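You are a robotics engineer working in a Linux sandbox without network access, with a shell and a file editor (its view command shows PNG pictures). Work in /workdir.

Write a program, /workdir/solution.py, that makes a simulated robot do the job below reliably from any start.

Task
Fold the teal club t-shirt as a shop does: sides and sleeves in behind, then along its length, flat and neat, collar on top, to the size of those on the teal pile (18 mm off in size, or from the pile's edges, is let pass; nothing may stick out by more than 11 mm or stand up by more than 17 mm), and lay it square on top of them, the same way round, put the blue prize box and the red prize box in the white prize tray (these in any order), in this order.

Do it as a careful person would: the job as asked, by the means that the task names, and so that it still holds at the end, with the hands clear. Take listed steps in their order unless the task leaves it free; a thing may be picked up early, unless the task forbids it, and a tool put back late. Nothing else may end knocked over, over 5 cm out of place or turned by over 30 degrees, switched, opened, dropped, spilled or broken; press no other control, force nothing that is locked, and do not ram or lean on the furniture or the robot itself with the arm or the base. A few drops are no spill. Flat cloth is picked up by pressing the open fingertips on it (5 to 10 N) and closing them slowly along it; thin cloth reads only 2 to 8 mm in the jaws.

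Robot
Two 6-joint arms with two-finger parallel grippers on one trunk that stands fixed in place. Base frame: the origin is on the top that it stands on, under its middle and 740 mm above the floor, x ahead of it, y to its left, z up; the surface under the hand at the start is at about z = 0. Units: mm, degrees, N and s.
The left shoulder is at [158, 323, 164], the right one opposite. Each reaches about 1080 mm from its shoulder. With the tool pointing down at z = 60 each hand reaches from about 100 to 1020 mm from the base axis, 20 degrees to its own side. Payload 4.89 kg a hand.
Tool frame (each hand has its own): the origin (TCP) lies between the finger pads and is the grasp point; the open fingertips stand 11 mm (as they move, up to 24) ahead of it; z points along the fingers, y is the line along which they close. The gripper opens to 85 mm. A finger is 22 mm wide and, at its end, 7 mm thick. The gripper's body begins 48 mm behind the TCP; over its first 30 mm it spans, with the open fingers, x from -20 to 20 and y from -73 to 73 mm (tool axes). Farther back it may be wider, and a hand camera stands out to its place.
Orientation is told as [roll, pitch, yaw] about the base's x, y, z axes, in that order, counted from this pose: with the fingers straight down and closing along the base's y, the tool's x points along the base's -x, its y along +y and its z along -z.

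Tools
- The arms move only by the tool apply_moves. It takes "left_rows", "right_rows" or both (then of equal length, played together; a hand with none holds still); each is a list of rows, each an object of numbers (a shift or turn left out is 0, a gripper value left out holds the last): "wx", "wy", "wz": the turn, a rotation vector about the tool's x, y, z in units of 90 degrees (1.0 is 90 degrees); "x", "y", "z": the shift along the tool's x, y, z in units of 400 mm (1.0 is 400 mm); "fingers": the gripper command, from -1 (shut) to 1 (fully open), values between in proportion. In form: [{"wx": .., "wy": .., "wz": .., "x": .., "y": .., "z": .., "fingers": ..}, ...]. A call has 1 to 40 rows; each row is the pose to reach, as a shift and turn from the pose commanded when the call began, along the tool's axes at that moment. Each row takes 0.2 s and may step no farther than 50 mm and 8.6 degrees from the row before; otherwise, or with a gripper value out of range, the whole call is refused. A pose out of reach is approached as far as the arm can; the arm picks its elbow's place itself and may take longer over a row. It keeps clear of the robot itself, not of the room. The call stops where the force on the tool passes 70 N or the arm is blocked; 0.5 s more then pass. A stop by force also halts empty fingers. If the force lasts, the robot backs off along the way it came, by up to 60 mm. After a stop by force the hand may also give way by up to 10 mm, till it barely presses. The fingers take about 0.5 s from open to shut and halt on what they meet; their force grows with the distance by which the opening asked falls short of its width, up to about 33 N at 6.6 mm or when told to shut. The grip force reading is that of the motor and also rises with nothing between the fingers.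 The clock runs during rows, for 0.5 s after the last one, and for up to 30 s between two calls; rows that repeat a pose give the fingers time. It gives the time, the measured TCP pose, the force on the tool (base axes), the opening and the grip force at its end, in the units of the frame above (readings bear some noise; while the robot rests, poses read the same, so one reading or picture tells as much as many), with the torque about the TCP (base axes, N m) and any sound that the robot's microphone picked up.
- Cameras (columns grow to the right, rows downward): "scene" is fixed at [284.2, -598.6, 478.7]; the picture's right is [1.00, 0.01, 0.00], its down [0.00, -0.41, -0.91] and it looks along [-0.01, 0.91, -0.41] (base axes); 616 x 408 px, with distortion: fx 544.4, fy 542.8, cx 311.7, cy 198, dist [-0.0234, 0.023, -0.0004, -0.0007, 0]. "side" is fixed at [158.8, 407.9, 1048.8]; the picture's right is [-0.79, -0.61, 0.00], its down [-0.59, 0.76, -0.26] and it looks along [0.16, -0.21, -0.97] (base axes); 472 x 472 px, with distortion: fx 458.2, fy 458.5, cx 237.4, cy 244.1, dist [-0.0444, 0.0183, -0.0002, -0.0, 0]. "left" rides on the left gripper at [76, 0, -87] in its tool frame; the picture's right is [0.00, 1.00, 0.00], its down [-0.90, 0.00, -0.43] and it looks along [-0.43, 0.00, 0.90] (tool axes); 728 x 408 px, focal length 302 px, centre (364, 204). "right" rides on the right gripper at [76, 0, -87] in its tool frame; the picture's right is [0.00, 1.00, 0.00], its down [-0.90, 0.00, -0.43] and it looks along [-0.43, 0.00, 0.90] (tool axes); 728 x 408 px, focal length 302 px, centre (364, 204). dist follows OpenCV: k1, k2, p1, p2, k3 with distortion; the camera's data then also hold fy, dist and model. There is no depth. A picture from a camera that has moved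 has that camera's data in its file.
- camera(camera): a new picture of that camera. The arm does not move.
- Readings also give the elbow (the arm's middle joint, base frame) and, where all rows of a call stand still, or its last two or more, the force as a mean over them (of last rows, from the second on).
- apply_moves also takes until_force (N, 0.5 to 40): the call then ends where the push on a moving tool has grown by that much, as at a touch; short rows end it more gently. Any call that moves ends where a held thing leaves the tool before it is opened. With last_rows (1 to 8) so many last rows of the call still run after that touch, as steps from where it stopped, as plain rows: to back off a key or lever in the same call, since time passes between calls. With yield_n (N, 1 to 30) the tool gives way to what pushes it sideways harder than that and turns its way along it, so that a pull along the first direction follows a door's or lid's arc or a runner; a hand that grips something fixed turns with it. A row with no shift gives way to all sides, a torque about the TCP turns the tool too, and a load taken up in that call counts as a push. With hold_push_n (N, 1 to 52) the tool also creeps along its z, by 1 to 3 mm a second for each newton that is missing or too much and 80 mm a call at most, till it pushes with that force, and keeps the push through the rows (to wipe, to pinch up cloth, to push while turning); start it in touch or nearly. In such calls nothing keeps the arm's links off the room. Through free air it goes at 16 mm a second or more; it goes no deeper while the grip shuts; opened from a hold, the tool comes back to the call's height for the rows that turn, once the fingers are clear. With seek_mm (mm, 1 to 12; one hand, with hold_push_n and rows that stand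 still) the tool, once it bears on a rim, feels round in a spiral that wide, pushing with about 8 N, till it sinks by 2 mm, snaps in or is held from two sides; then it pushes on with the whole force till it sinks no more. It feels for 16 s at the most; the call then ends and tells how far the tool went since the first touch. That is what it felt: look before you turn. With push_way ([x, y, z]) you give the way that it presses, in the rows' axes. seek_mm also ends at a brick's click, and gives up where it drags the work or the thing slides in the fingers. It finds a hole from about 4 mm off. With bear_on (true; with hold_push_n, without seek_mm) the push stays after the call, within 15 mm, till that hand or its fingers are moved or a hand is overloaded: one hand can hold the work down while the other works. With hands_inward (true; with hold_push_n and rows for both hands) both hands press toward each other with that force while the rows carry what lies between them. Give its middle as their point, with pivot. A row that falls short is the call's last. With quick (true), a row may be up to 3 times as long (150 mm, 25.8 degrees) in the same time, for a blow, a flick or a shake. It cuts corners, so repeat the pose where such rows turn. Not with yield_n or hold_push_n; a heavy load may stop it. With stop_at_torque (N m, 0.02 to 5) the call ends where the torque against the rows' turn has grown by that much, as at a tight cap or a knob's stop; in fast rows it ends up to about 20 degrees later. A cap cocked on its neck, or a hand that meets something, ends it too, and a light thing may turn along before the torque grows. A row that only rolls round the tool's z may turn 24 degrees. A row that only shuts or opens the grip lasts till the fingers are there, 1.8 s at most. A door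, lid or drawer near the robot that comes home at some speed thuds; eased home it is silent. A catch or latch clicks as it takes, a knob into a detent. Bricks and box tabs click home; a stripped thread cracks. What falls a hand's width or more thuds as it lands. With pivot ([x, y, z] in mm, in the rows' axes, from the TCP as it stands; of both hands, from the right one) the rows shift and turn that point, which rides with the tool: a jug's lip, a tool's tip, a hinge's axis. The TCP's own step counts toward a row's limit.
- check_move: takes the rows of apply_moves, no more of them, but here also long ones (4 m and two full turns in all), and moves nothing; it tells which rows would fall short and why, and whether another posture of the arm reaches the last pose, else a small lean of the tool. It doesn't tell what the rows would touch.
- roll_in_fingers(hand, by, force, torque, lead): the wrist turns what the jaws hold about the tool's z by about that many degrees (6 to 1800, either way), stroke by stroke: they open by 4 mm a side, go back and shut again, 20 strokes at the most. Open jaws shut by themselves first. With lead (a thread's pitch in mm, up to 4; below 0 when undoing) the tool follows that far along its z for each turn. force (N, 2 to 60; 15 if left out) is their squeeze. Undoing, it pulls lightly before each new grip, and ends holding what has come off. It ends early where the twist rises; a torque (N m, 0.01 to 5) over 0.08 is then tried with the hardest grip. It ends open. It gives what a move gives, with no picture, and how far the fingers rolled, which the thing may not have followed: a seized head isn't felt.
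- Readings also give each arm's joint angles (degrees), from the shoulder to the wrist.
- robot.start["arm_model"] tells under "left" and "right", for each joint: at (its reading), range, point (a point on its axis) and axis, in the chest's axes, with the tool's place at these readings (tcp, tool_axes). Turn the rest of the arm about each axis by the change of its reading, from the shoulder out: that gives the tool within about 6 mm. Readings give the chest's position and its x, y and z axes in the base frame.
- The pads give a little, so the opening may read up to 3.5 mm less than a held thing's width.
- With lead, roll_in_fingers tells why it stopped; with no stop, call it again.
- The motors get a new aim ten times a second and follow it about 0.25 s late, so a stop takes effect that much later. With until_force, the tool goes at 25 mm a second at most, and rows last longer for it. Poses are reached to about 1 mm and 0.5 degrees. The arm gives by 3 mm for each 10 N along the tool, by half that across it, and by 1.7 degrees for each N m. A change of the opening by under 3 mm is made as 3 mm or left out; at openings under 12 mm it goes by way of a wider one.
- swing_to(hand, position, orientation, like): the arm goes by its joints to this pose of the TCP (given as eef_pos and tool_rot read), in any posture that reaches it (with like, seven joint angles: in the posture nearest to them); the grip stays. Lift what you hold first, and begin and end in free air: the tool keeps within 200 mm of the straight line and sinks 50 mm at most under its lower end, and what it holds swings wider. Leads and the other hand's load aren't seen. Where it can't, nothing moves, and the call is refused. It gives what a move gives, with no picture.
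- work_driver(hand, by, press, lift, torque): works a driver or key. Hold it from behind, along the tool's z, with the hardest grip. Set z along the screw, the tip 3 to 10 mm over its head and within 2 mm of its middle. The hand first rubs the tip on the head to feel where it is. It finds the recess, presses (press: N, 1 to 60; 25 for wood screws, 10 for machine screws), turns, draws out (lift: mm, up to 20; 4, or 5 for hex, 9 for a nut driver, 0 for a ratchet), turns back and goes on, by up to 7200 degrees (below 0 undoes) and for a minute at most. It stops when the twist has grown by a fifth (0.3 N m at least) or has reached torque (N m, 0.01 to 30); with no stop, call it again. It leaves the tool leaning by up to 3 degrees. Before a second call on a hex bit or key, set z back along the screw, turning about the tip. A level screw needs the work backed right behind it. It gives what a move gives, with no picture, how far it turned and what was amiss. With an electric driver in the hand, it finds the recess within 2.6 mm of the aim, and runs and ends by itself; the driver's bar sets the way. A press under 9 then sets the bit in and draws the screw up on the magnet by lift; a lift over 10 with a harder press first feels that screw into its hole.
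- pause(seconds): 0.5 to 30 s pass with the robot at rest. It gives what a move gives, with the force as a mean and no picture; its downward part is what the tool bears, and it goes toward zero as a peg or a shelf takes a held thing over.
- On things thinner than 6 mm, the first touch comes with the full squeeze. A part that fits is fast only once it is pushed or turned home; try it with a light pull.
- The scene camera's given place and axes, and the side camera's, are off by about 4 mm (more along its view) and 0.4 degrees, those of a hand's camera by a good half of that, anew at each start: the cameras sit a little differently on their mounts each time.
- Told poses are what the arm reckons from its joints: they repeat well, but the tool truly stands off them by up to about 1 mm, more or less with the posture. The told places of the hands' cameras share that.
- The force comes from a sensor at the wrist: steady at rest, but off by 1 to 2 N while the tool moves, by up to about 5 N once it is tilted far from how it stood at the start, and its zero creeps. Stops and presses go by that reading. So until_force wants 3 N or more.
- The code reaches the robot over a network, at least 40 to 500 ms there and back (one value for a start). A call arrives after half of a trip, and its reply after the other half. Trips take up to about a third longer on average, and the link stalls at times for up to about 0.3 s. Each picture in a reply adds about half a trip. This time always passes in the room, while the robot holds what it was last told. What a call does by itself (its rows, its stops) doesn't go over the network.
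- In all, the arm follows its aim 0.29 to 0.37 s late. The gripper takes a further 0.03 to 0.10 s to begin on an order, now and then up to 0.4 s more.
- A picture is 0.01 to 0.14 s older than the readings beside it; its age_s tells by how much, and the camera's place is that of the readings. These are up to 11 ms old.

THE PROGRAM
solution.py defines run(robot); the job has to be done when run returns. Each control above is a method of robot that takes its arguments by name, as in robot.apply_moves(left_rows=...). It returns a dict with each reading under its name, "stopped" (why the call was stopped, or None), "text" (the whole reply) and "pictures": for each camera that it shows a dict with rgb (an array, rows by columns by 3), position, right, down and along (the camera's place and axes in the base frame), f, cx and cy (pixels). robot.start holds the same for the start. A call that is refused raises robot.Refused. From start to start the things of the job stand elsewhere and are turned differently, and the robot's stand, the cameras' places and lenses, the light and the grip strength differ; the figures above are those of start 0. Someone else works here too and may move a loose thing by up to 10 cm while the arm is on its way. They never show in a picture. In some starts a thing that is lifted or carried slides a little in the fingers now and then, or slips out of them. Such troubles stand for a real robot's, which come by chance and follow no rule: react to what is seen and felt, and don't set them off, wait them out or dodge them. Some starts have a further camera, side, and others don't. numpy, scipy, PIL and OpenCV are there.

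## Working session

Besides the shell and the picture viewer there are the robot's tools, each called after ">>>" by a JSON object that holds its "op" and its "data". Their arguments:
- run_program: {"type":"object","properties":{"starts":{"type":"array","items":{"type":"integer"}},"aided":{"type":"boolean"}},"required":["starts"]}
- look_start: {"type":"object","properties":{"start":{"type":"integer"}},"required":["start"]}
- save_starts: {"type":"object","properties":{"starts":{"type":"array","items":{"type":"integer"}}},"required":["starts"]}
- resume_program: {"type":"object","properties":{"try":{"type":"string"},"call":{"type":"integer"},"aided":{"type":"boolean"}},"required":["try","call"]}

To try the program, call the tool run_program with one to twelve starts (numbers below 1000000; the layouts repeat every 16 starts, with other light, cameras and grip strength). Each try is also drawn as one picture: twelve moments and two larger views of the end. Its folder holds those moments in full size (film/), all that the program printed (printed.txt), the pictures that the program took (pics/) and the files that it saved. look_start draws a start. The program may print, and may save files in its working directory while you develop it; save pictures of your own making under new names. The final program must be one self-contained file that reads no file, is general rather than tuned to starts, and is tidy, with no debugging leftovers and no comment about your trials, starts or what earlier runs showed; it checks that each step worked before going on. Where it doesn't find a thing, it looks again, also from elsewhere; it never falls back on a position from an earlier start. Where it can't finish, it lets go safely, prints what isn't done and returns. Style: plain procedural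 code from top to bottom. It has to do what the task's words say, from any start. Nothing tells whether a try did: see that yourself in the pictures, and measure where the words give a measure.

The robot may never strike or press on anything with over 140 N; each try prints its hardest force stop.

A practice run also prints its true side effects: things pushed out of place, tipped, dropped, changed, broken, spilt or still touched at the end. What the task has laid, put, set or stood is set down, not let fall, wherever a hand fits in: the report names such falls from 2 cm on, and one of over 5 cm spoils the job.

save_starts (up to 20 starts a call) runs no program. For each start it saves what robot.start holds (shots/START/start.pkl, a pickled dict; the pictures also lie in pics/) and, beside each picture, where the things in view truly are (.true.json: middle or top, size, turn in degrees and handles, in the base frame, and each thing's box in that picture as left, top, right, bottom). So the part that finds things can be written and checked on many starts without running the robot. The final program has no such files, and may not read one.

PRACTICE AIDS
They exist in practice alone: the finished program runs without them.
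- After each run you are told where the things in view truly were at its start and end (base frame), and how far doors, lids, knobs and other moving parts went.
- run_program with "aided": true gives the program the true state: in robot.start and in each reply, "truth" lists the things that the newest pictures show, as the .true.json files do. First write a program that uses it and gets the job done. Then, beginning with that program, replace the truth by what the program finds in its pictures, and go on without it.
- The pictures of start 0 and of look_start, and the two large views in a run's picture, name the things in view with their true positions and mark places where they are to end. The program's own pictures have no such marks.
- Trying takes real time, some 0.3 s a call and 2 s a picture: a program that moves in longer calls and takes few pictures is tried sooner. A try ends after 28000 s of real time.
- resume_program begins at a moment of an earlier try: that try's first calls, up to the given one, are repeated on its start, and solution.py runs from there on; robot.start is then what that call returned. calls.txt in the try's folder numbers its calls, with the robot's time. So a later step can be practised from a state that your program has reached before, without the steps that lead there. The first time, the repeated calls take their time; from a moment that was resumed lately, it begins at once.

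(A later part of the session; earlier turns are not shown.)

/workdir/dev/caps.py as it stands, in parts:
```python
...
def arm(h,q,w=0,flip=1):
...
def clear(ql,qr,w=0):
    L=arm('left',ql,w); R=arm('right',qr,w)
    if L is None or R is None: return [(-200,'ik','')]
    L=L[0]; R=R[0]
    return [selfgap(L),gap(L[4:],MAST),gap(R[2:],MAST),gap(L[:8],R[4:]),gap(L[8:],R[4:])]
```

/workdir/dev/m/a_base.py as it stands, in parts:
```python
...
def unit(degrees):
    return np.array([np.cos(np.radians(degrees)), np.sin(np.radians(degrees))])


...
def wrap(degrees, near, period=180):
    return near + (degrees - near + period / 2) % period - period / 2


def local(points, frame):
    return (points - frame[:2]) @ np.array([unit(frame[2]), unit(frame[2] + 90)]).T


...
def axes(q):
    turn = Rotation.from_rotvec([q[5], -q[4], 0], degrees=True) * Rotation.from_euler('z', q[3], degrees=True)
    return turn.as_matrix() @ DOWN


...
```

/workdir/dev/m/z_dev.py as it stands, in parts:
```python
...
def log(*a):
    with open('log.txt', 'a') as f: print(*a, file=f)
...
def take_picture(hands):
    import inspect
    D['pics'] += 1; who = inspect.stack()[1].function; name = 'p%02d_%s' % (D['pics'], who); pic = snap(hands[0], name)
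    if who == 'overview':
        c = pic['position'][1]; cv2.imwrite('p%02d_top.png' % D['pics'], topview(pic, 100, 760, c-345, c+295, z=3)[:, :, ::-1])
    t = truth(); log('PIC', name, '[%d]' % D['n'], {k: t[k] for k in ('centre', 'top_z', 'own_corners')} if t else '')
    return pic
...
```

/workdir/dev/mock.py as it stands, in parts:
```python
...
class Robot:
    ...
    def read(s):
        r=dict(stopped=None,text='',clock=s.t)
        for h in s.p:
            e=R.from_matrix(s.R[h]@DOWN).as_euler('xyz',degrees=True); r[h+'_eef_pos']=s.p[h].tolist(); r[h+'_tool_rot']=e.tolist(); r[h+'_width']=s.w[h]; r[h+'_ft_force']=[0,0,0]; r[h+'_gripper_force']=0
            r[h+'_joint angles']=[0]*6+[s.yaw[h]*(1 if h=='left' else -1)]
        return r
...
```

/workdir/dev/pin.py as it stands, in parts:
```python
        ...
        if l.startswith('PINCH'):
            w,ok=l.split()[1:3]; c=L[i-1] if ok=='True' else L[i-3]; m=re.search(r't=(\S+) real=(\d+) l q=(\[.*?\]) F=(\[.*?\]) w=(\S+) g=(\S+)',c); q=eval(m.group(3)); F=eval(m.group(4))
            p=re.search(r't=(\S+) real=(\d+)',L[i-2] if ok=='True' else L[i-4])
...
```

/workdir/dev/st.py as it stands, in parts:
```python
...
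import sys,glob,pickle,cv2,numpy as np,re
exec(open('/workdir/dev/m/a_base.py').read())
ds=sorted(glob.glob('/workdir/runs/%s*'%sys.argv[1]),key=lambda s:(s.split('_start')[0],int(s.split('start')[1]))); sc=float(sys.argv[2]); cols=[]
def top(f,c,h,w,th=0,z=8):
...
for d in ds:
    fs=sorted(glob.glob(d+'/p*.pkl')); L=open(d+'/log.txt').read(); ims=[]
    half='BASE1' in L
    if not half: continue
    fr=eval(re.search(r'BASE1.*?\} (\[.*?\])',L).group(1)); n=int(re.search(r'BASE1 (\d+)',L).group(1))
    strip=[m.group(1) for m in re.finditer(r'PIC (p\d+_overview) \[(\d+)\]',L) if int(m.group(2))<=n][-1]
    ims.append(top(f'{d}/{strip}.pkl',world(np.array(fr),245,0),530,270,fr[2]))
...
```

View /workdir/v/t.png

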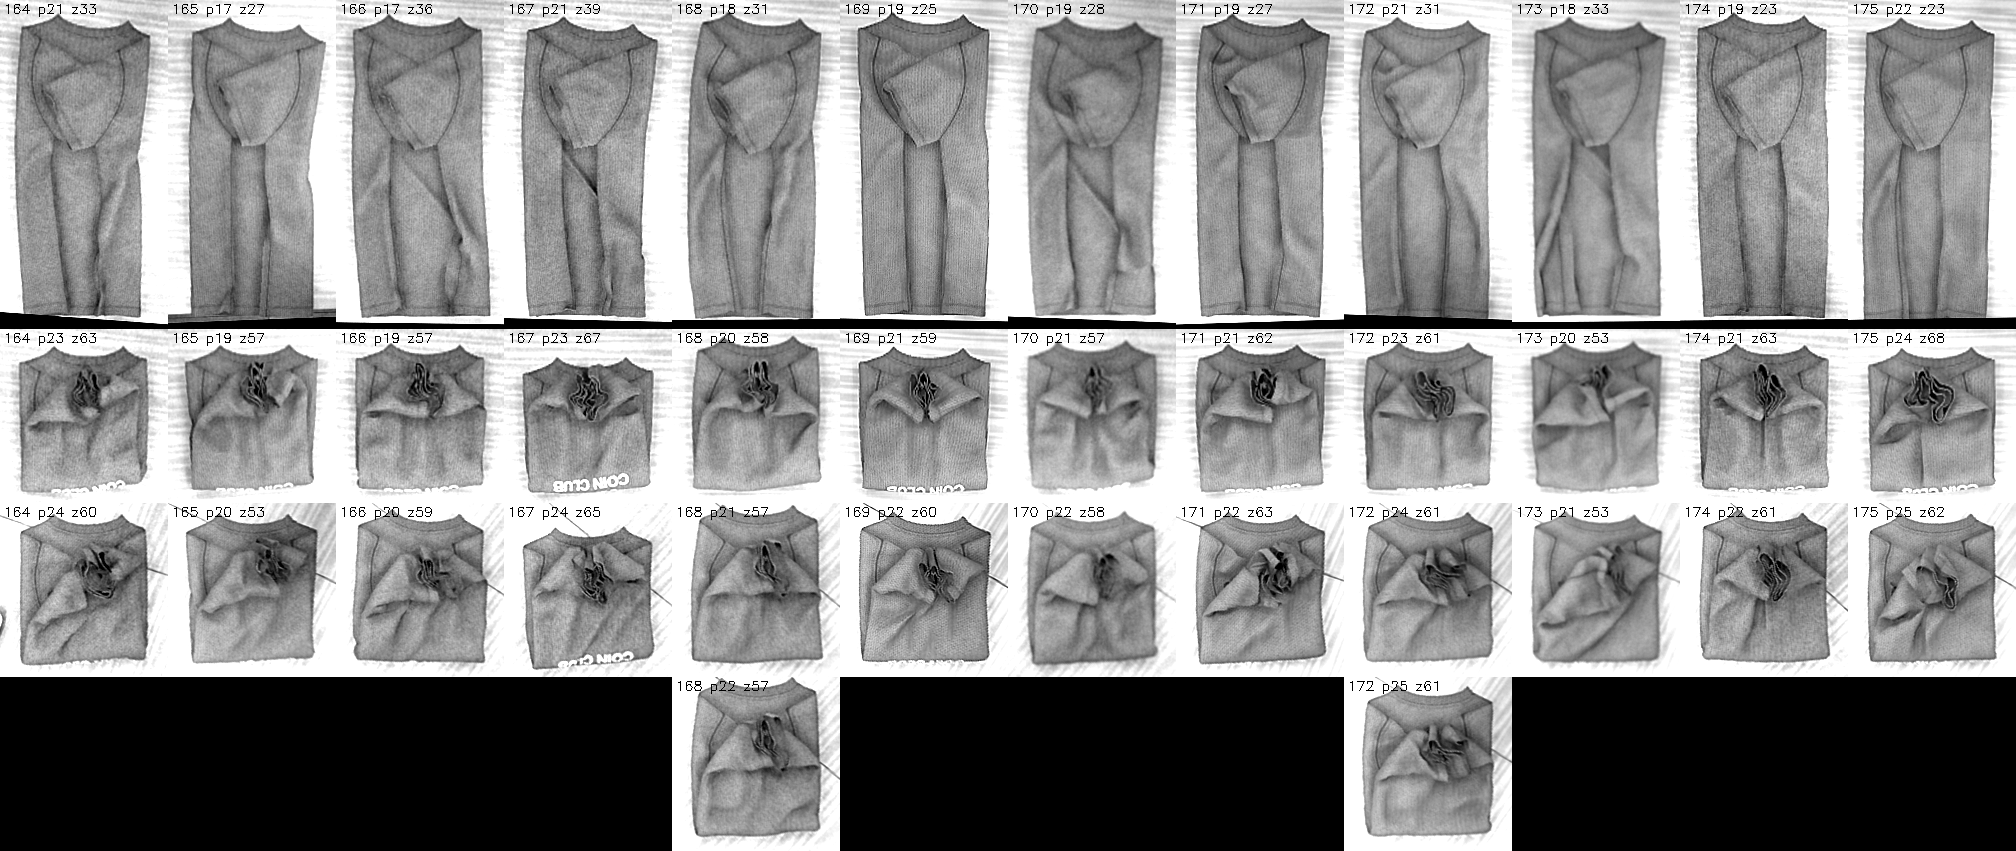

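```bash
cd /workdir; cat > dev/seam.py <<'E'
import glob,re,sys
exec(open('/workdir/dev/m/a_base.py').read())
out=[]
for r in sys.argv[1:]:
  for d in sorted(glob.glob('/workdir/runs/%s*'%r)):
    L=open(d+'/log.txt').read().split('\n'); own=None; n=0; th=None
    for i,l in enumerate(L):
        if 'overview' in l and 'own_corners' in l: own=np.array(eval(l[l.index('{'):])['own_corners'])
        m=re.search(r'(?:FRAME|SHAPE) \[(.*?)\]',l)
        if m: th=float(m.group(1).split()[2])
        if l.startswith('PINCH'):
            ok='True' in l; j=i-1
            while not ('l q=' in L[j] and float(re.search(r'w=([\d.]+)',L[j]).group(1))<13): j-=1
            q=np.array(eval(re.search(r'q=(\[.*?\])',L[j]).group(1))); w=float(re.search(r'w=([\d.]+)',L[j]).group(1)); g=float(re.search(r'g=([\d.]+)',L[j]).group(1)); F=eval(re.search(r'F=(\[.*?\])',L[j]).group(1))
            k=j-1
            while 'l q=' not in L[k]: k-=1
            q0=np.array(eval(re.search(r'q=(\[.*?\])',L[k]).group(1)))
            tip=q0[:3]+24*axes(q0)[:,2]; tip1=q[:3]+24*axes(q)[:,2]; n+=1
            if tip[0]<320 and abs(wrap(q[3],0))<25:
                side=1 if abs(q[3])<90 else -1; c=own[1 if side>0 else 0]; a,b=local(tip[:2],np.r_[c[:2],th]); a1,b1=local(tip1[:2],np.r_[c[:2],th])
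                out.append((side,n,'%s %s try%d w%s a %.0f in %.1f (end %.0f %.1f z %.1f) cz %.0f yaw %.0f tilt %.0f F %s -> %.1f g %.0f %s'%(d[-12:],'L' if side>0 else 'R',n,l.split()[1],a,-side*b,a1,-side*b1,tip1[2],c[2],wrap(q[3]-th,0),np.hypot(*q[4:]),F,w,g,'OK' if ok else '')))
            if ok: n=0
for s,n,l in sorted(out,key=lambda o:(o[0],min(o[1],2))): print(l)
E
python3 dev/seam.py 021 022 032
```

```text
021_start128 R try1 w22 a 15 in 13.6 (end 16 14.4 z 5.9) cz 2 yaw -1 tilt 25 F [-0.1, 1.9, 7.3] -> 2.1 g 5 
021_start130 R try1 w22 a 48 in 11.7 (end 49 12.0 z 3.7) cz 2 yaw -2 tilt 15 F [1.1, -1.4, 8.7] -> 4.3 g 6 OK
021_start131 R try1 w22 a 32 in 12.0 (end 33 13.4 z 4.6) cz 2 yaw -2 tilt 15 F [-1.0, -0.7, 8.1] -> 3.1 g 4 
021_start133 R try1 w29 a 29 in 19.8 (end 30 20.8 z 7.7) cz -11 yaw -3 tilt 32 F [1.7, -1.3, 6.8] -> 3.2 g 5 
021_start135 R try1 w22 a 33 in 12.7 (end 34 12.8 z 8.1) cz 2 yaw -1 tilt 32 F [0.8, 0.8, 9.0] -> 3.9 g 4 OK
021_start138 R try1 w22 a 51 in -18.8 (end 51 -18.2 z 7.4) cz 8 yaw -0 tilt 15 F [0.9, 0.6, 7.1] -> 2.8 g 9 
022_start144 R try1 w24 a 16 in 13.3 (end 17 13.4 z 5.9) cz 2 yaw -1 tilt 25 F [-1.6, 1.5, 7.0] -> 4.0 g 4 OK
022_start145 R try1 w24 a 34 in 13.9 (end 35 14.3 z 6.1) cz 2 yaw -1 tilt 25 F [0.2, -3.0, 7.4] -> 3.3 g 5 
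022_start146 R try1 w24 a 32 in 13.2 (end 33 13.7 z 4.6) cz 2 yaw -1 tilt 15 F [0.2, 1.3, 9.2] -> 2.9 g 8 
022_start147 R try1 w24 a 21 in 13.2 (end 21 13.9 z 4.9) cz 2 yaw -1 tilt 15 F [0.0, 1.7, 7.3] -> 4.0 g 3 OK
022_start148 R try1 w24 a 34 in 10.9 (end 34 12.1 z 5.9) cz 2 yaw -2 tilt 25 F [0.1, 0.2, 7.6] -> 2.6 g 6 
022_start149 R try1 w24 a 43 in 13.4 (end 43 14.0 z 7.0) cz 0 yaw -1 tilt 32 F [1.2, -0.3, 7.1] -> 4.1 g 11 OK
022_start150 R try1 w24 a 19 in 15.4 (end 20 15.6 z 6.1) cz 2 yaw -1 tilt 25 F [-0.9, 0.4, 8.2] -> 4.4 g 6 OK
022_start151 R try1 w24 a 36 in 11.7 (end 38 12.5 z 6.7) cz 2 yaw -2 tilt 32 F [-0.5, 0.1, 8.1] -> 4.8 g 6 OK
022_start152 R try1 w24 a 34 in 12.2 (end 34 12.3 z 6.6) cz 2 yaw -2 tilt 25 F [1.4, -0.1, 7.6] -> 3.2 g 10 
022_start153 R try1 w24 a 18 in 15.9 (end 19 16.6 z 6.8) cz 2 yaw -1 tilt 25 F [-0.9, 2.5, 6.9] -> 3.9 g 6 OK
022_start154 R try1 w24 a 36 in 13.5 (end 36 13.6 z 6.0) cz 2 yaw -2 tilt 25 F [0.3, 0.4, 6.7] -> 1.2 g 29 
022_start155 R try1 w24 a 38 in 13.4 (end 39 14.3 z 5.7) cz 2 yaw -1 tilt 25 F [1.2, -1.6, 7.8] -> 3.9 g 8 OK
032_start164 R try1 w24 a 15 in 14.0 (end 16 14.7 z 6.7) cz 2 yaw -1 tilt 25 F [1.9, -0.5, 7.4] -> 2.1 g 33 
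032_start165 R try1 w24 a 27 in 13.9 (end 28 14.5 z 7.3) cz -2 yaw -0 tilt 32 F [1.1, -2.9, 7.9] -> 3.6 g 5 OK
032_start166 R try1 w24 a 15 in 12.9 (end 16 13.8 z 5.7) cz 2 yaw -1 tilt 25 F [0.7, 2.5, 8.4] -> 3.6 g 2 OK
032_start167 R try1 w24 a 33 in 14.4 (end 34 14.8 z 7.7) cz 2 yaw -1 tilt 32 F [0.0, 0.4, 8.7] -> 1.6 g 42 
032_start168 R try1 w24 a 19 in 13.1 (end 19 13.8 z 5.9) cz 2 yaw -1 tilt 25 F [-1.6, 0.5, 7.6] -> 2.8 g 5 
032_start169 R try1 w24 a 19 in 10.9 (end 20 11.6 z 6.5) cz 2 yaw -2 tilt 25 F [-1.5, -0.6, 7.4] -> 2.9 g 23 OK
032_start170 R try1 w24 a 20 in 14.4 (end 21 15.2 z 6.6) cz 2 yaw -1 tilt 25 F [0.1, -0.6, 8.4] -> 3.2 g 6 
032_start171 R try1 w24 a 17 in 12.9 (end 17 13.5 z 5.7) cz 2 yaw -1 tilt 25 F [1.3, 0.2, 7.5] -> 4.1 g 11 OK
032_start172 R try1 w24 a 23 in 14.2 (end 24 15.4 z 7.0) cz 2 yaw -1 tilt 25 F [0.3, 0.4, 6.8] -> 3.1 g 10 
032_start173 R try1 w24 a 19 in 14.6 (end 21 15.4 z 5.7) cz 2 yaw -0 tilt 25 F [-1.6, -0.3, 6.8] -> 3.9 g 5 OK
032_start174 R try1 w24 a 21 in 13.5 (end 22 15.0 z 7.6) cz 2 yaw 0 tilt 32 F [2.0, -1.1, 7.5] -> 3.3 g 5 
032_start175 R try1 w24 a 23 in 14.8 (end 23 16.1 z 6.3) cz 2 yaw -1 tilt 25 F [0.3, 0.0, 6.4] -> 1.6 g 26 
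021_start128 R try2 w24 a 15 in 17.7 (end 15 18.9 z 6.1) cz 2 yaw -3 tilt 25 F [0.3, 2.2, 7.0] -> 3.1 g 5 
021_start128 R try3 w29 a 16 in 25.8 (end 16 26.1 z 6.6) cz 2 yaw -4 tilt 25 F [2.0, 1.7, 9.9] -> 3.1 g 38 OK
021_start131 R try2 w24 a 31 in 8.9 (end 33 9.4 z 4.9) cz 2 yaw -8 tilt 15 F [-1.8, -0.6, 8.0] -> 3.6 g 7 OK
021_start133 R try2 w36 a 34 in 24.1 (end 35 25.2 z 8.1) cz -7 yaw -7 tilt 32 F [1.8, -0.8, 7.1] -> 5.8 g 2 OK
021_start138 R try2 w24 a 54 in -14.6 (end 54 -13.7 z 7.2) cz 8 yaw 8 tilt 15 F [0.7, 0.7, 7.2] -> 3.5 g 27 OK
022_start145 R try2 w22 a 24 in 12.2 (end 24 12.5 z 6.7) cz 8 yaw -8 tilt 25 F [0.5, -2.6, 7.3] -> 2.4 g 5 
022_start145 R try3 w26 a 28 in 15.1 (end 29 15.8 z 6.4) cz 12 yaw -12 tilt 25 F [1.0, -2.8, 7.6] -> 2.7 g 7 
022_start145 R try4 w24 a 30 in 12.7 (end 31 12.5 z 6.2) cz 12 yaw -17 tilt 25 F [-1.4, -3.3, 8.2] -> 2.4 g 8 
022_start145 R try5 w26 a 30 in 16.9 (end 30 17.5 z 6.9) cz 13 yaw -11 tilt 25 F [1.0, -3.6, 8.0] -> 3.3 g 6 
022_start145 R try6 w29 a 29 in 19.2 (end 29 19.6 z 6.3) cz 12 yaw -12 tilt 25 F [0.4, -1.1, 7.2] -> 2.7 g 37 OK
022_start146 R try2 w22 a 31 in 4.0 (end 32 5.2 z 5.1) cz 2 yaw -10 tilt 15 F [-0.5, 1.1, 9.1] -> 2.4 g 7 
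022_start146 R try3 w26 a 32 in 9.2 (end 33 9.3 z 5.1) cz 2 yaw -9 tilt 15 F [0.0, 2.1, 6.8] -> 3.6 g 6 OK
022_start148 R try2 w22 a 31 in 13.3 (end 31 13.6 z 6.5) cz 3 yaw 1 tilt 25 F [-1.9, -0.5, 8.6] -> 2.0 g 13 
022_start148 R try3 w26 a 28 in 16.5 (end 29 16.7 z 6.9) cz 2 yaw -5 tilt 25 F [-0.5, 1.9, 7.5] -> 2.6 g 11 
022_start148 R try4 w24 a 29 in 19.7 (end 30 19.8 z 6.6) cz 6 yaw -6 tilt 25 F [-1.8, -0.4, 8.2] -> 3.6 g 9 OK
022_start152 R try2 w22 a 26 in 9.7 (end 27 9.9 z 6.3) cz 10 yaw -11 tilt 25 F [-0.2, 0.9, 7.2] -> 1.9 g 20 
022_start152 R try3 w26 a 28 in 11.6 (end 29 12.1 z 6.8) cz 13 yaw -13 tilt 25 F [-0.3, 1.0, 6.9] -> 1.9 g 13 
022_start152 R try4 w24 a 28 in 15.3 (end 29 15.7 z 6.7) cz 13 yaw -12 tilt 25 F [0.1, 1.6, 7.2] -> 2.4 g 10 
022_start152 R try5 w26 a 27 in 18.8 (end 27 19.3 z 6.7) cz 12 yaw -10 tilt 25 F [0.6, -0.4, 7.8] -> 2.9 g 9 
022_start152 R try6 w29 a 29 in 22.1 (end 29 22.4 z 6.6) cz 12 yaw -5 tilt 25 F [-1.0, -0.2, 8.3] -> 3.2 g 12 
022_start154 R try2 w22 a 34 in 13.5 (end 34 13.9 z 5.6) cz 2 yaw -0 tilt 25 F [2.0, 1.6, 7.8] -> 2.3 g 6 
022_start154 R try3 w26 a 33 in 16.1 (end 33 16.6 z 5.9) cz 2 yaw -1 tilt 25 F [-1.3, -0.1, 9.8] -> 2.0 g 7 
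022_start154 R try4 w24 a 33 in 16.2 (end 33 17.6 z 4.5) cz 2 yaw -5 tilt 15 F [-0.3, 0.9, 7.8] -> 2.3 g 7 
022_start154 R try5 w26 a 33 in 16.1 (end 33 16.7 z 4.8) cz 2 yaw -6 tilt 15 F [-0.4, 1.8, 8.3] -> 3.1 g 4 
022_start154 R try6 w29 a 33 in 15.6 (end 34 15.8 z 5.1) cz 2 yaw -10 tilt 15 F [-1.2, -0.3, 8.7] -> 2.7 g 30 OK
032_start164 R try2 w22 a 18 in 9.5 (end 19 10.0 z 7.0) cz 3 yaw -7 tilt 25 F [1.2, -0.4, 7.6] -> 2.3 g 4 
032_start164 R try3 w26 a 18 in 11.6 (end 19 12.4 z 6.0) cz 10 yaw -9 tilt 25 F [-0.2, 0.2, 7.7] -> 2.9 g 4 
032_start164 R try4 w24 a 19 in 11.7 (end 21 12.1 z 6.5) cz 11 yaw -9 tilt 25 F [-1.5, -0.5, 8.1] -> 2.1 g 9 
032_start164 R try5 w26 a 17 in 16.3 (end 18 16.9 z 7.1) cz 9 yaw -4 tilt 25 F [2.3, -0.9, 7.9] -> 3.6 g 7 OK
032_start167 R try2 w22 a 17 in 14.5 (end 17 14.5 z 7.2) cz 3 yaw -2 tilt 32 F [-1.2, 0.1, 8.0] -> 1.9 g 42 
032_start167 R try3 w26 a 14 in 16.0 (end 15 16.7 z 8.5) cz 9 yaw -14 tilt 32 F [-1.1, -0.1, 8.5] -> 1.9 g 42 
032_start167 R try4 w24 a 16 in 17.4 (end 16 17.3 z 8.4) cz 8 yaw -17 tilt 32 F [-0.4, 0.0, 6.7] -> 1.6 g 42 
032_start167 R try5 w26 a 16 in 20.1 (end 16 20.9 z 8.1) cz 9 yaw -15 tilt 32 F [-1.2, -0.1, 6.3] -> 3.1 g 10 OK
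032_start168 R try2 w22 a 15 in 7.7 (end 17 8.9 z 6.3) cz 3 yaw -6 tilt 25 F [-2.2, 2.6, 8.1] -> 3.2 g 5 OK
032_start170 R try2 w22 a 20 in 15.5 (end 20 15.8 z 6.5) cz 2 yaw -8 tilt 25 F [1.9, 0.7, 7.0] -> 2.3 g 4 
032_start170 R try3 w26 a 20 in 15.8 (end 20 16.3 z 5.9) cz 2 yaw -8 tilt 25 F [1.4, -0.5, 7.5] -> 3.2 g 5 OK
032_start172 R try2 w22 a 22 in 8.8 (end 23 9.6 z 6.9) cz 2 yaw -8 tilt 25 F [0.9, 0.8, 7.0] -> 1.9 g 13 
032_start172 R try3 w26 a 21 in 11.3 (end 23 12.2 z 6.6) cz 2 yaw -12 tilt 25 F [1.6, 0.6, 6.8] -> 2.9 g 16 OK
032_start174 R try2 w22 a 16 in 14.5 (end 17 14.8 z 8.0) cz 3 yaw -8 tilt 32 F [2.1, -1.1, 8.3] -> 2.4 g 9 
032_start174 R try3 w26 a 15 in 13.6 (end 16 14.1 z 7.8) cz 11 yaw -11 tilt 32 F [1.6, -0.8, 8.0] -> 3.3 g 5 OK
032_start175 R try2 w22 a 23 in 10.8 (end 25 11.7 z 6.1) cz 2 yaw -6 tilt 25 F [-1.8, 0.9, 11.0] -> 1.6 g 25 
032_start175 R try3 w26 a 17 in 20.1 (end 18 20.7 z 5.5) cz 3 yaw -4 tilt 26 F [-2.6, -2.8, 12.1] -> 2.8 g 6 
032_start175 R try4 w24 a 16 in 17.7 (end 17 18.6 z 5.6) cz 2 yaw -8 tilt 25 F [0.0, -0.1, 9.3] -> 2.8 g 5 OK
021_start128 L try1 w22 a 17 in 10.0 (end 18 9.8 z 1.7) cz 3 yaw -0 tilt 1 F [0.3, -1.3, 8.2] -> 3.8 g 14 OK
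021_start130 L try1 w22 a 45 in 10.7 (end 45 10.1 z 2.1) cz 3 yaw 0 tilt 0 F [-0.1, -1.6, 8.7] -> 4.7 g 6 OK
021_start131 L try1 w22 a 34 in 9.9 (end 34 9.5 z 4.5) cz 3 yaw -0 tilt 15 F [-0.6, -3.5, 8.4] -> 4.1 g 5 OK
021_start133 L try1 w29 a 18 in 22.8 (end 18 22.6 z 2.2) cz 3 yaw -0 tilt 0 F [0.7, -0.2, 7.9] -> 2.9 g 4 
021_start135 L try1 w22 a 17 in 11.2 (end 17 10.6 z 3.1) cz 3 yaw -1 tilt 0 F [-0.3, -1.6, 7.0] -> 3.9 g 4 OK
021_start140 L try1 w22 a 41 in 30.4 (end 41 29.3 z 3.2) cz 2 yaw -24 tilt 0 F [0.2, 0.5, 7.8] -> 3.7 g 40 OK
022_start144 L try1 w24 a 17 in 12.3 (end 17 12.3 z 1.9) cz 3 yaw 0 tilt 0 F [-0.4, -2.1, 8.7] -> 5.2 g 4 OK
022_start145 L try1 w24 a 32 in 11.3 (end 33 11.2 z 6.4) cz 3 yaw 1 tilt 25 F [1.0, -4.1, 8.5] -> 3.6 g 11 OK
022_start146 L try1 w24 a 34 in 11.7 (end 34 11.0 z 2.4) cz 3 yaw 0 tilt 0 F [-0.5, -1.6, 7.8] -> 4.0 g 10 OK
022_start147 L try1 w24 a 20 in 16.0 (end 20 15.3 z 2.4) cz 3 yaw 0 tilt 0 F [0.1, -2.1, 8.2] -> 3.6 g 3 OK
022_start148 L try1 w24 a 35 in 10.7 (end 35 10.4 z 7.1) cz 2 yaw -0 tilt 25 F [-1.4, -1.7, 7.5] -> 3.6 g 8 OK
022_start149 L try1 w24 a 35 in 13.9 (end 35 13.0 z 2.3) cz 3 yaw 1 tilt 0 F [0.7, -1.0, 7.5] -> 4.1 g 12 OK
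022_start150 L try1 w24 a 20 in 13.4 (end 21 12.2 z 2.6) cz 3 yaw 0 tilt 0 F [0.6, -1.3, 9.5] -> 4.4 g 8 OK
022_start151 L try1 w24 a 32 in 11.4 (end 33 11.8 z 8.5) cz 3 yaw 1 tilt 32 F [-0.1, -0.8, 6.9] -> 4.1 g 6 OK
022_start152 L try1 w24 a 30 in 12.8 (end 30 12.6 z 2.0) cz 3 yaw 0 tilt 0 F [0.0, -1.8, 8.0] -> 3.5 g 7 OK
022_start153 L try1 w24 a 20 in 10.8 (end 21 10.9 z 2.0) cz 3 yaw 0 tilt 0 F [-0.1, -1.9, 9.3] -> 3.6 g 6 OK
022_start154 L try1 w24 a 32 in 12.4 (end 33 11.8 z 4.7) cz 3 yaw 1 tilt 15 F [-0.6, -0.9, 9.0] -> 3.1 g 8 
022_start155 L try1 w24 a 35 in 12.5 (end 35 12.5 z 2.1) cz 3 yaw -0 tilt 0 F [0.3, -2.2, 8.0] -> 3.9 g 10 OK
032_start164 L try1 w24 a 18 in 12.3 (end 17 12.3 z 2.5) cz 2 yaw -0 tilt 0 F [-0.1, -2.2, 8.5] -> 4.4 g 7 OK
032_start165 L try1 w24 a 23 in 15.1 (end 24 14.3 z 2.6) cz 3 yaw 0 tilt 0 F [-1.5, -0.8, 8.4] -> 3.6 g 6 OK
032_start166 L try1 w24 a 14 in 12.3 (end 14 11.5 z 2.0) cz 3 yaw -0 tilt 0 F [-0.1, -1.0, 6.2] -> 3.6 g 4 OK
032_start167 L try1 w24 a 16 in 13.8 (end 16 13.3 z 2.8) cz 3 yaw -0 tilt 0 F [0.0, -0.5, 7.5] -> 4.3 g 9 OK
032_start168 L try1 w24 a 15 in 12.3 (end 15 12.7 z 2.1) cz 3 yaw -0 tilt 0 F [-0.7, -2.1, 9.5] -> 4.0 g 5 OK
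032_start169 L try1 w24 a 18 in 11.3 (end 18 11.4 z 2.2) cz 3 yaw 0 tilt 0 F [0.6, -2.1, 8.9] -> 3.6 g 5 OK
032_start170 L try1 w24 a 18 in 15.8 (end 19 15.5 z 2.1) cz 3 yaw -1 tilt 0 F [-0.5, -3.2, 9.1] -> 3.7 g 4 OK
032_start171 L try1 w24 a 17 in 15.7 (end 17 14.6 z 2.2) cz 3 yaw -1 tilt 0 F [0.8, 0.1, 8.1] -> 4.3 g 6 OK
032_start172 L try1 w24 a 20 in 15.1 (end 21 14.9 z 2.8) cz 3 yaw 0 tilt 0 F [0.1, -1.8, 8.1] -> 2.4 g 5 
032_start173 L try1 w24 a 21 in 19.1 (end 21 18.7 z 1.8) cz 3 yaw 0 tilt 1 F [0.1, -2.1, 8.2] -> 1.7 g 24 
032_start174 L try1 w24 a 18 in 14.0 (end 18 12.6 z 2.7) cz 3 yaw -0 tilt 0 F [0.5, -1.5, 8.1] -> 4.5 g 7 OK
032_start175 L try1 w24 a 19 in 6.1 (end 19 5.4 z 2.0) cz 3 yaw 0 tilt 0 F [-0.4, -1.3, 6.9] -> 2.8 g 4 
021_start133 L try2 w36 a 17 in 27.6 (end 18 26.2 z 2.3) cz 2 yaw 2 tilt 0 F [0.9, -0.1, 7.8] -> 3.6 g 21 OK
022_start154 L try2 w22 a 30 in 13.9 (end 30 13.8 z 4.3) cz 6 yaw -2 tilt 15 F [0.1, -1.3, 8.9] -> 3.5 g 5 OK
032_start172 L try2 w22 a 22 in 10.8 (end 22 10.9 z 2.9) cz 2 yaw 6 tilt 0 F [0.3, -2.0, 8.0] -> 3.6 g 12 OK
032_start173 L try2 w22 a 18 in 16.4 (end 18 16.0 z 2.0) cz 2 yaw 1 tilt 1 F [-0.2, -1.4, 7.5] -> 3.9 g 3 OK
032_start175 L try2 w22 a 17 in 5.0 (end 18 4.5 z 2.0) cz 2 yaw 5 tilt 0 F [-0.1, -2.0, 8.4] -> 2.8 g 7 
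032_start175 L try3 w26 a 17 in 6.7 (end 18 6.7 z 2.3) cz 3 yaw 8 tilt 0 F [-0.4, -1.5, 6.4] -> 3.6 g 4 OK
```

```bash
cd /workdir; cat > dev/corners.py <<'E'
import glob,re,sys
exec(open('/workdir/dev/m/a_base.py').read())
def f3(P,fr): return ' '.join('(%4.0f %4.0f %3.0f)'%(*local(np.array(p[:2]),fr),p[2]) for p in P)
for r in sys.argv[1:]:
  for d in sorted(glob.glob('/workdir/runs/%s*'%r)):
    L=open(d+'/log.txt').read().split('\n'); own=None; s=d[-3:]; pile=None
    for l in L:
        if l.startswith('PIC') and 'own_corners' in l: own=eval(l[l.index('{'):])['own_corners']; name=l.split()[1]
        if l.startswith('BASE1'): s+=' strip '+f3(own[:2],np.array(eval(re.search(r'\} (\[.*?\])',l).group(1))))
        if l.startswith(('BASE2','BASE3')): s+=' P '+f3(own[:2],np.array(eval(l[l.rindex('['):-1])))
        if l.startswith('CARRY'): pile=np.array(l[7:l.index(']')].split(),float); s+=' hang '+f3(own[:2],pile+[0,0,4])
        if l.startswith('ENDp') and pile is not None: s+=' end '+f3(eval(l[5:])['own_corners'][:2],pile)
    print(s)
E
python3 dev/corners.py 032; python3 - <<'E'
import glob,cv2,numpy as np
ims=[]
for d in sorted(glob.glob('runs/032*')):
    im=cv2.imread(glob.glob(d+'/p*_carry_to_pile.png')[0])[20:280,270:480]; im=cv2.resize((255*(im/255.)**0.6).astype('u1'),None,fx=1.5,fy=1.5); cv2.putText(im,d[-3:],(3,18),0,0.6,(0,0,255),2); ims.append(im)
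cv2.imwrite('v/t.png',np.vstack([np.hstack(ims[:6]),np.hstack(ims[6:])]))
E
```

```text
164 strip (   5  -19  26) (   9   25  18) P ( 160  -17  63) ( 159   10  51) P ( 176  -19  60) ( 156   11  45) hang ( 334   29  90) ( 333  -46 108) end ( 227   57  45) ( 209  -43  46)
165 strip (  -3  -23  15) (   3   35  19) P ( 179  -19  57) ( 163    7  51) P ( 197  -30  49) ( 171   -2  52) hang ( 332   45  83) ( 321  -62  91) end ( 235   59  50) ( 229  -71  47)
166 strip (   9  -52  17) (  15   29  15) P ( 154  -22  43) ( 169   11  44) P ( 147  -33  47) ( 158    7  44) hang ( 317  112 103) ( 339  -51 100) end ( 203  134   6) ( 222  -52  47)
167 strip (   7  -23  24) (  13   25  21) P ( 154  -11  65) ( 163   15  58) P ( 168   -6  65) ( 169   31  40) hang ( 339   77  70) ( 340  -55  89) end ( 250   91  41) ( 227  -71  57)
168 strip (   8  -12  15) (  11   31  14) P ( 182  -15  55) ( 175   11  47) P ( 194  -28  46) ( 185    7  43) hang ( 328   82  99) ( 336  -48 107) end ( 210  102  44) ( 206  -45  48)
169 strip (   9  -26  16) (  10   25  16) P ( 151   -9  51) ( 165   17  52) P ( 153  -14  55) ( 163   12  51) hang ( 331   74  90) ( 323  -38  91) end ( 225  100  47) ( 231  -38  49)
170 strip (   8  -28  11) (  12   28  15) P ( 173  -15  52) ( 174    8  45) P ( 177  -21  52) ( 163    3  50) hang ( 328   78  98) ( 336  -29 110) end ( 217   94  46) ( 209  -31  52)
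171 strip (  14  -21  20) (  11   25  18) P ( 169  -15  53) ( 158   13  54) P ( 175  -30  50) ( 144   -2  56) hang ( 327   65  89) ( 332  -58  98) end ( 232   78  46) ( 222  -59  51)
172 strip (  -1  -25  16) (   2   41  19) P ( 150  -18  59) ( 143   19  45) P ( 161  -35  59) ( 145   11  47) hang ( 318   81  98) ( 332  -59 104) end ( 200  121  37) ( 217  -49  49)
173 strip (   9  -28  12) (   7   52  12) P ( 182  -14  51) ( 156   18  45) P ( 191  -26  48) ( 148   -6  50) hang ( 327   75  98) ( 329  -62 104) end ( 217  103  47) ( 210  -66  48)
174 strip (   6  -35  16) (  11   27  21) P ( 159  -16  60) ( 165   16  50) P ( 167  -15  61) ( 168   22  48) hang ( 322   55 103) ( 338  -46  93) end ( 219   81  49) ( 227  -46  48)
175 strip (   0  -11  20) (  -3   44  12) P ( 157    2  64) ( 151   27  62) P ( 164    9  57) ( 139   45  27) hang ( 326   60  88) ( 331  -55  95) end ( 227   76  41) ( 225  -61  50)
```

View /workdir/v/t.png

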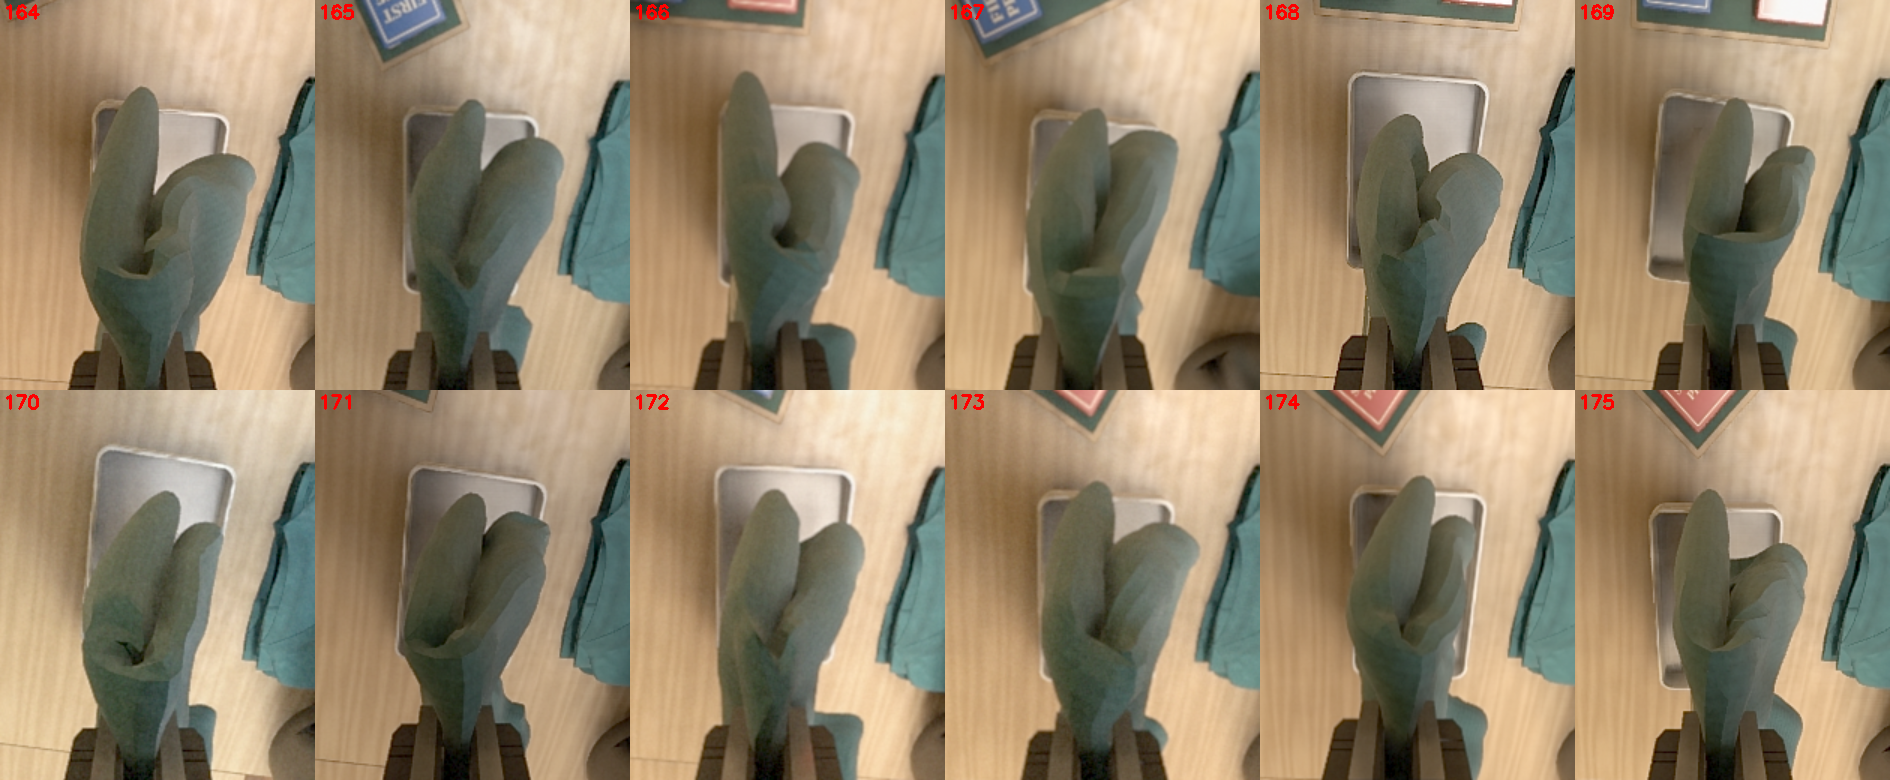

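```bash
cd /workdir; grep -B3 "TOP released" runs/032_start168/log.txt | head -3 | cut -c1-260;  grep -B3 "TOP released" runs/032_start172/log.txt | head -3 | cut -c1-260; python3 - <<'E'
N={}; exec(open('/workdir/dev/m/a_base.py').read()+open('/workdir/dev/m/b_steps.py').read(),N)
exec(open('/workdir/dev/caps.py').read())
for M in ((520,405),(505,405)):
 for h in (98,105,112,122,132):
  c=np.array(M)+(-10*(122-h)/10,0); f=np.r_[c-115*unit(h),h]; u,v=unit(h),unit(h+90); s=''
  for l in (5,12,16):
    g=N['both_at'](N['world'](f,12,0),10,h,l*u+3*v,18*u-3*v); A=arm('left',g[0],50)[0]
    s+=' | %d: %s maxx %.0f'%(l,'%.0f %s/%s'%min(clear(*g,50)),max(p[1][:,0].max()+p[2] for p in A))
  print(M,h,f[:2].round(),s,'R reach %.0f'%np.linalg.norm((g[1,:3]-242*axes(g[1])[:,2])[:2]-(60,-420)))
E
```

```text
[96] t=256.8 real=2076 l q=[626.6, 360.3, 32.7, -140.2, -5.4, 2.3] F=[0.0, -0.7, 7.1] w=5.5 g=16.9 r q=[536.9, 283.3, 32.6, 39.9, -9.0, 15.8] F=[-1.0, 0.8, 7.2] w=7.2 g=25.9 
[97] t=259.7 real=2169 l q=[627.0, 360.0, 33.7, -140.2, -5.6, 2.1] F=[-0.4, -0.8, 0.6] w=50.5 g=0.0 r q=[536.8, 283.8, 33.7, 39.9, -9.0, 15.8] F=[-0.8, 0.8, 1.3] w=49.5 g=0.0 
[98] t=261.6 real=2206 l q=[624.7, 360.8, 103.5, -140.2, -5.1, 2.2] F=[-0.9, -0.4, 0.0] w=50.8 g=0.1 r q=[536.4, 282.7, 103.6, 39.9, -9.0, 15.8] F=[-0.8, 0.7, 0.9] w=49.5 g=0.1 
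[121] t=309.9 real=2689 l q=[610.2, 343.5, 35.0, -145.9, -5.0, 2.6] F=[-0.1, 0.1, 7.2] w=5.5 g=36.7 r q=[514.3, 277.8, 30.7, 34.8, -7.7, 17.2] F=[-0.3, 2.1, 7.9] w=7.7 g=19.5 
[122] t=313.3 real=2773 l q=[610.4, 343.5, 36.8, -145.9, -5.2, 2.5] F=[0.4, -0.9, 0.6] w=49.9 g=0.1 r q=[514.1, 279.0, 33.8, 34.9, -7.7, 17.4] F=[0.2, 1.1, -0.8] w=50.4 g=0.1 
[123] t=315.0 real=2792 l q=[609.6, 342.7, 105.4, -145.9, -5.2, 2.5] F=[-0.4, -0.8, 0.1] w=49.9 g=0.1 r q=[513.6, 275.9, 97.9, 34.3, -7.6, 16.4] F=[0.3, 0.8, -0.8] w=50.4 g=0.1 
(520, 405) 98 [512. 291.]  | 5: -8 w1/w3 maxx 679 | 12: -27 w1/w2 maxx 681 | 16: -35 w1/w2 maxx 682 R reach 743
(520, 405) 105 [533. 294.]  | 5: 1 w1/w3 maxx 696 | 12: -19 w1/w2 maxx 700 | 16: -28 w1/w2 maxx 702 R reach 756
(520, 405) 112 [553. 298.]  | 5: 10 w1/w3 maxx 710 | 12: -10 w1/w2 maxx 716 | 16: -20 w1/w2 maxx 719 R reach 773
(520, 405) 122 [581. 307.]  | 5: 23 w1/w3 maxx 726 | 12: 2 w1/w2 maxx 734 | 16: -8 w1/w2 maxx 738 R reach 803
(520, 405) 132 [607. 320.]  | 5: 37 w1/w3 maxx 737 | 12: 15 w1/w3 maxx 747 | 16: 5 w1/w2 maxx 752 R reach 837
(505, 405) 98 [497. 291.]  | 5: -8 w1/w3 maxx 664 | 12: -27 w1/w2 maxx 666 | 16: -35 w1/w2 maxx 667 R reach 735
(505, 405) 105 [518. 294.]  | 5: 1 w1/w3 maxx 681 | 12: -19 w1/w2 maxx 685 | 16: -28 w1/w2 maxx 687 R reach 748
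(505, 405) 112 [538. 298.]  | 5: 10 w1/w3 maxx 695 | 12: -10 w1/w2 maxx 701 | 16: -20 w1/w2 maxx 704 R reach 764
(505, 405) 122 [566. 307.]  | 5: 23 w1/w3 maxx 711 | 12: 2 w1/w2 maxx 719 | 16: -8 w1/w2 maxx 723 R reach 793
(505, 405) 132 [592. 320.]  | 5: 37 w1/w3 maxx 722 | 12: 15 w1/w3 maxx 732 | 16: 4 w1/w2 maxx 737 R reach 828
```

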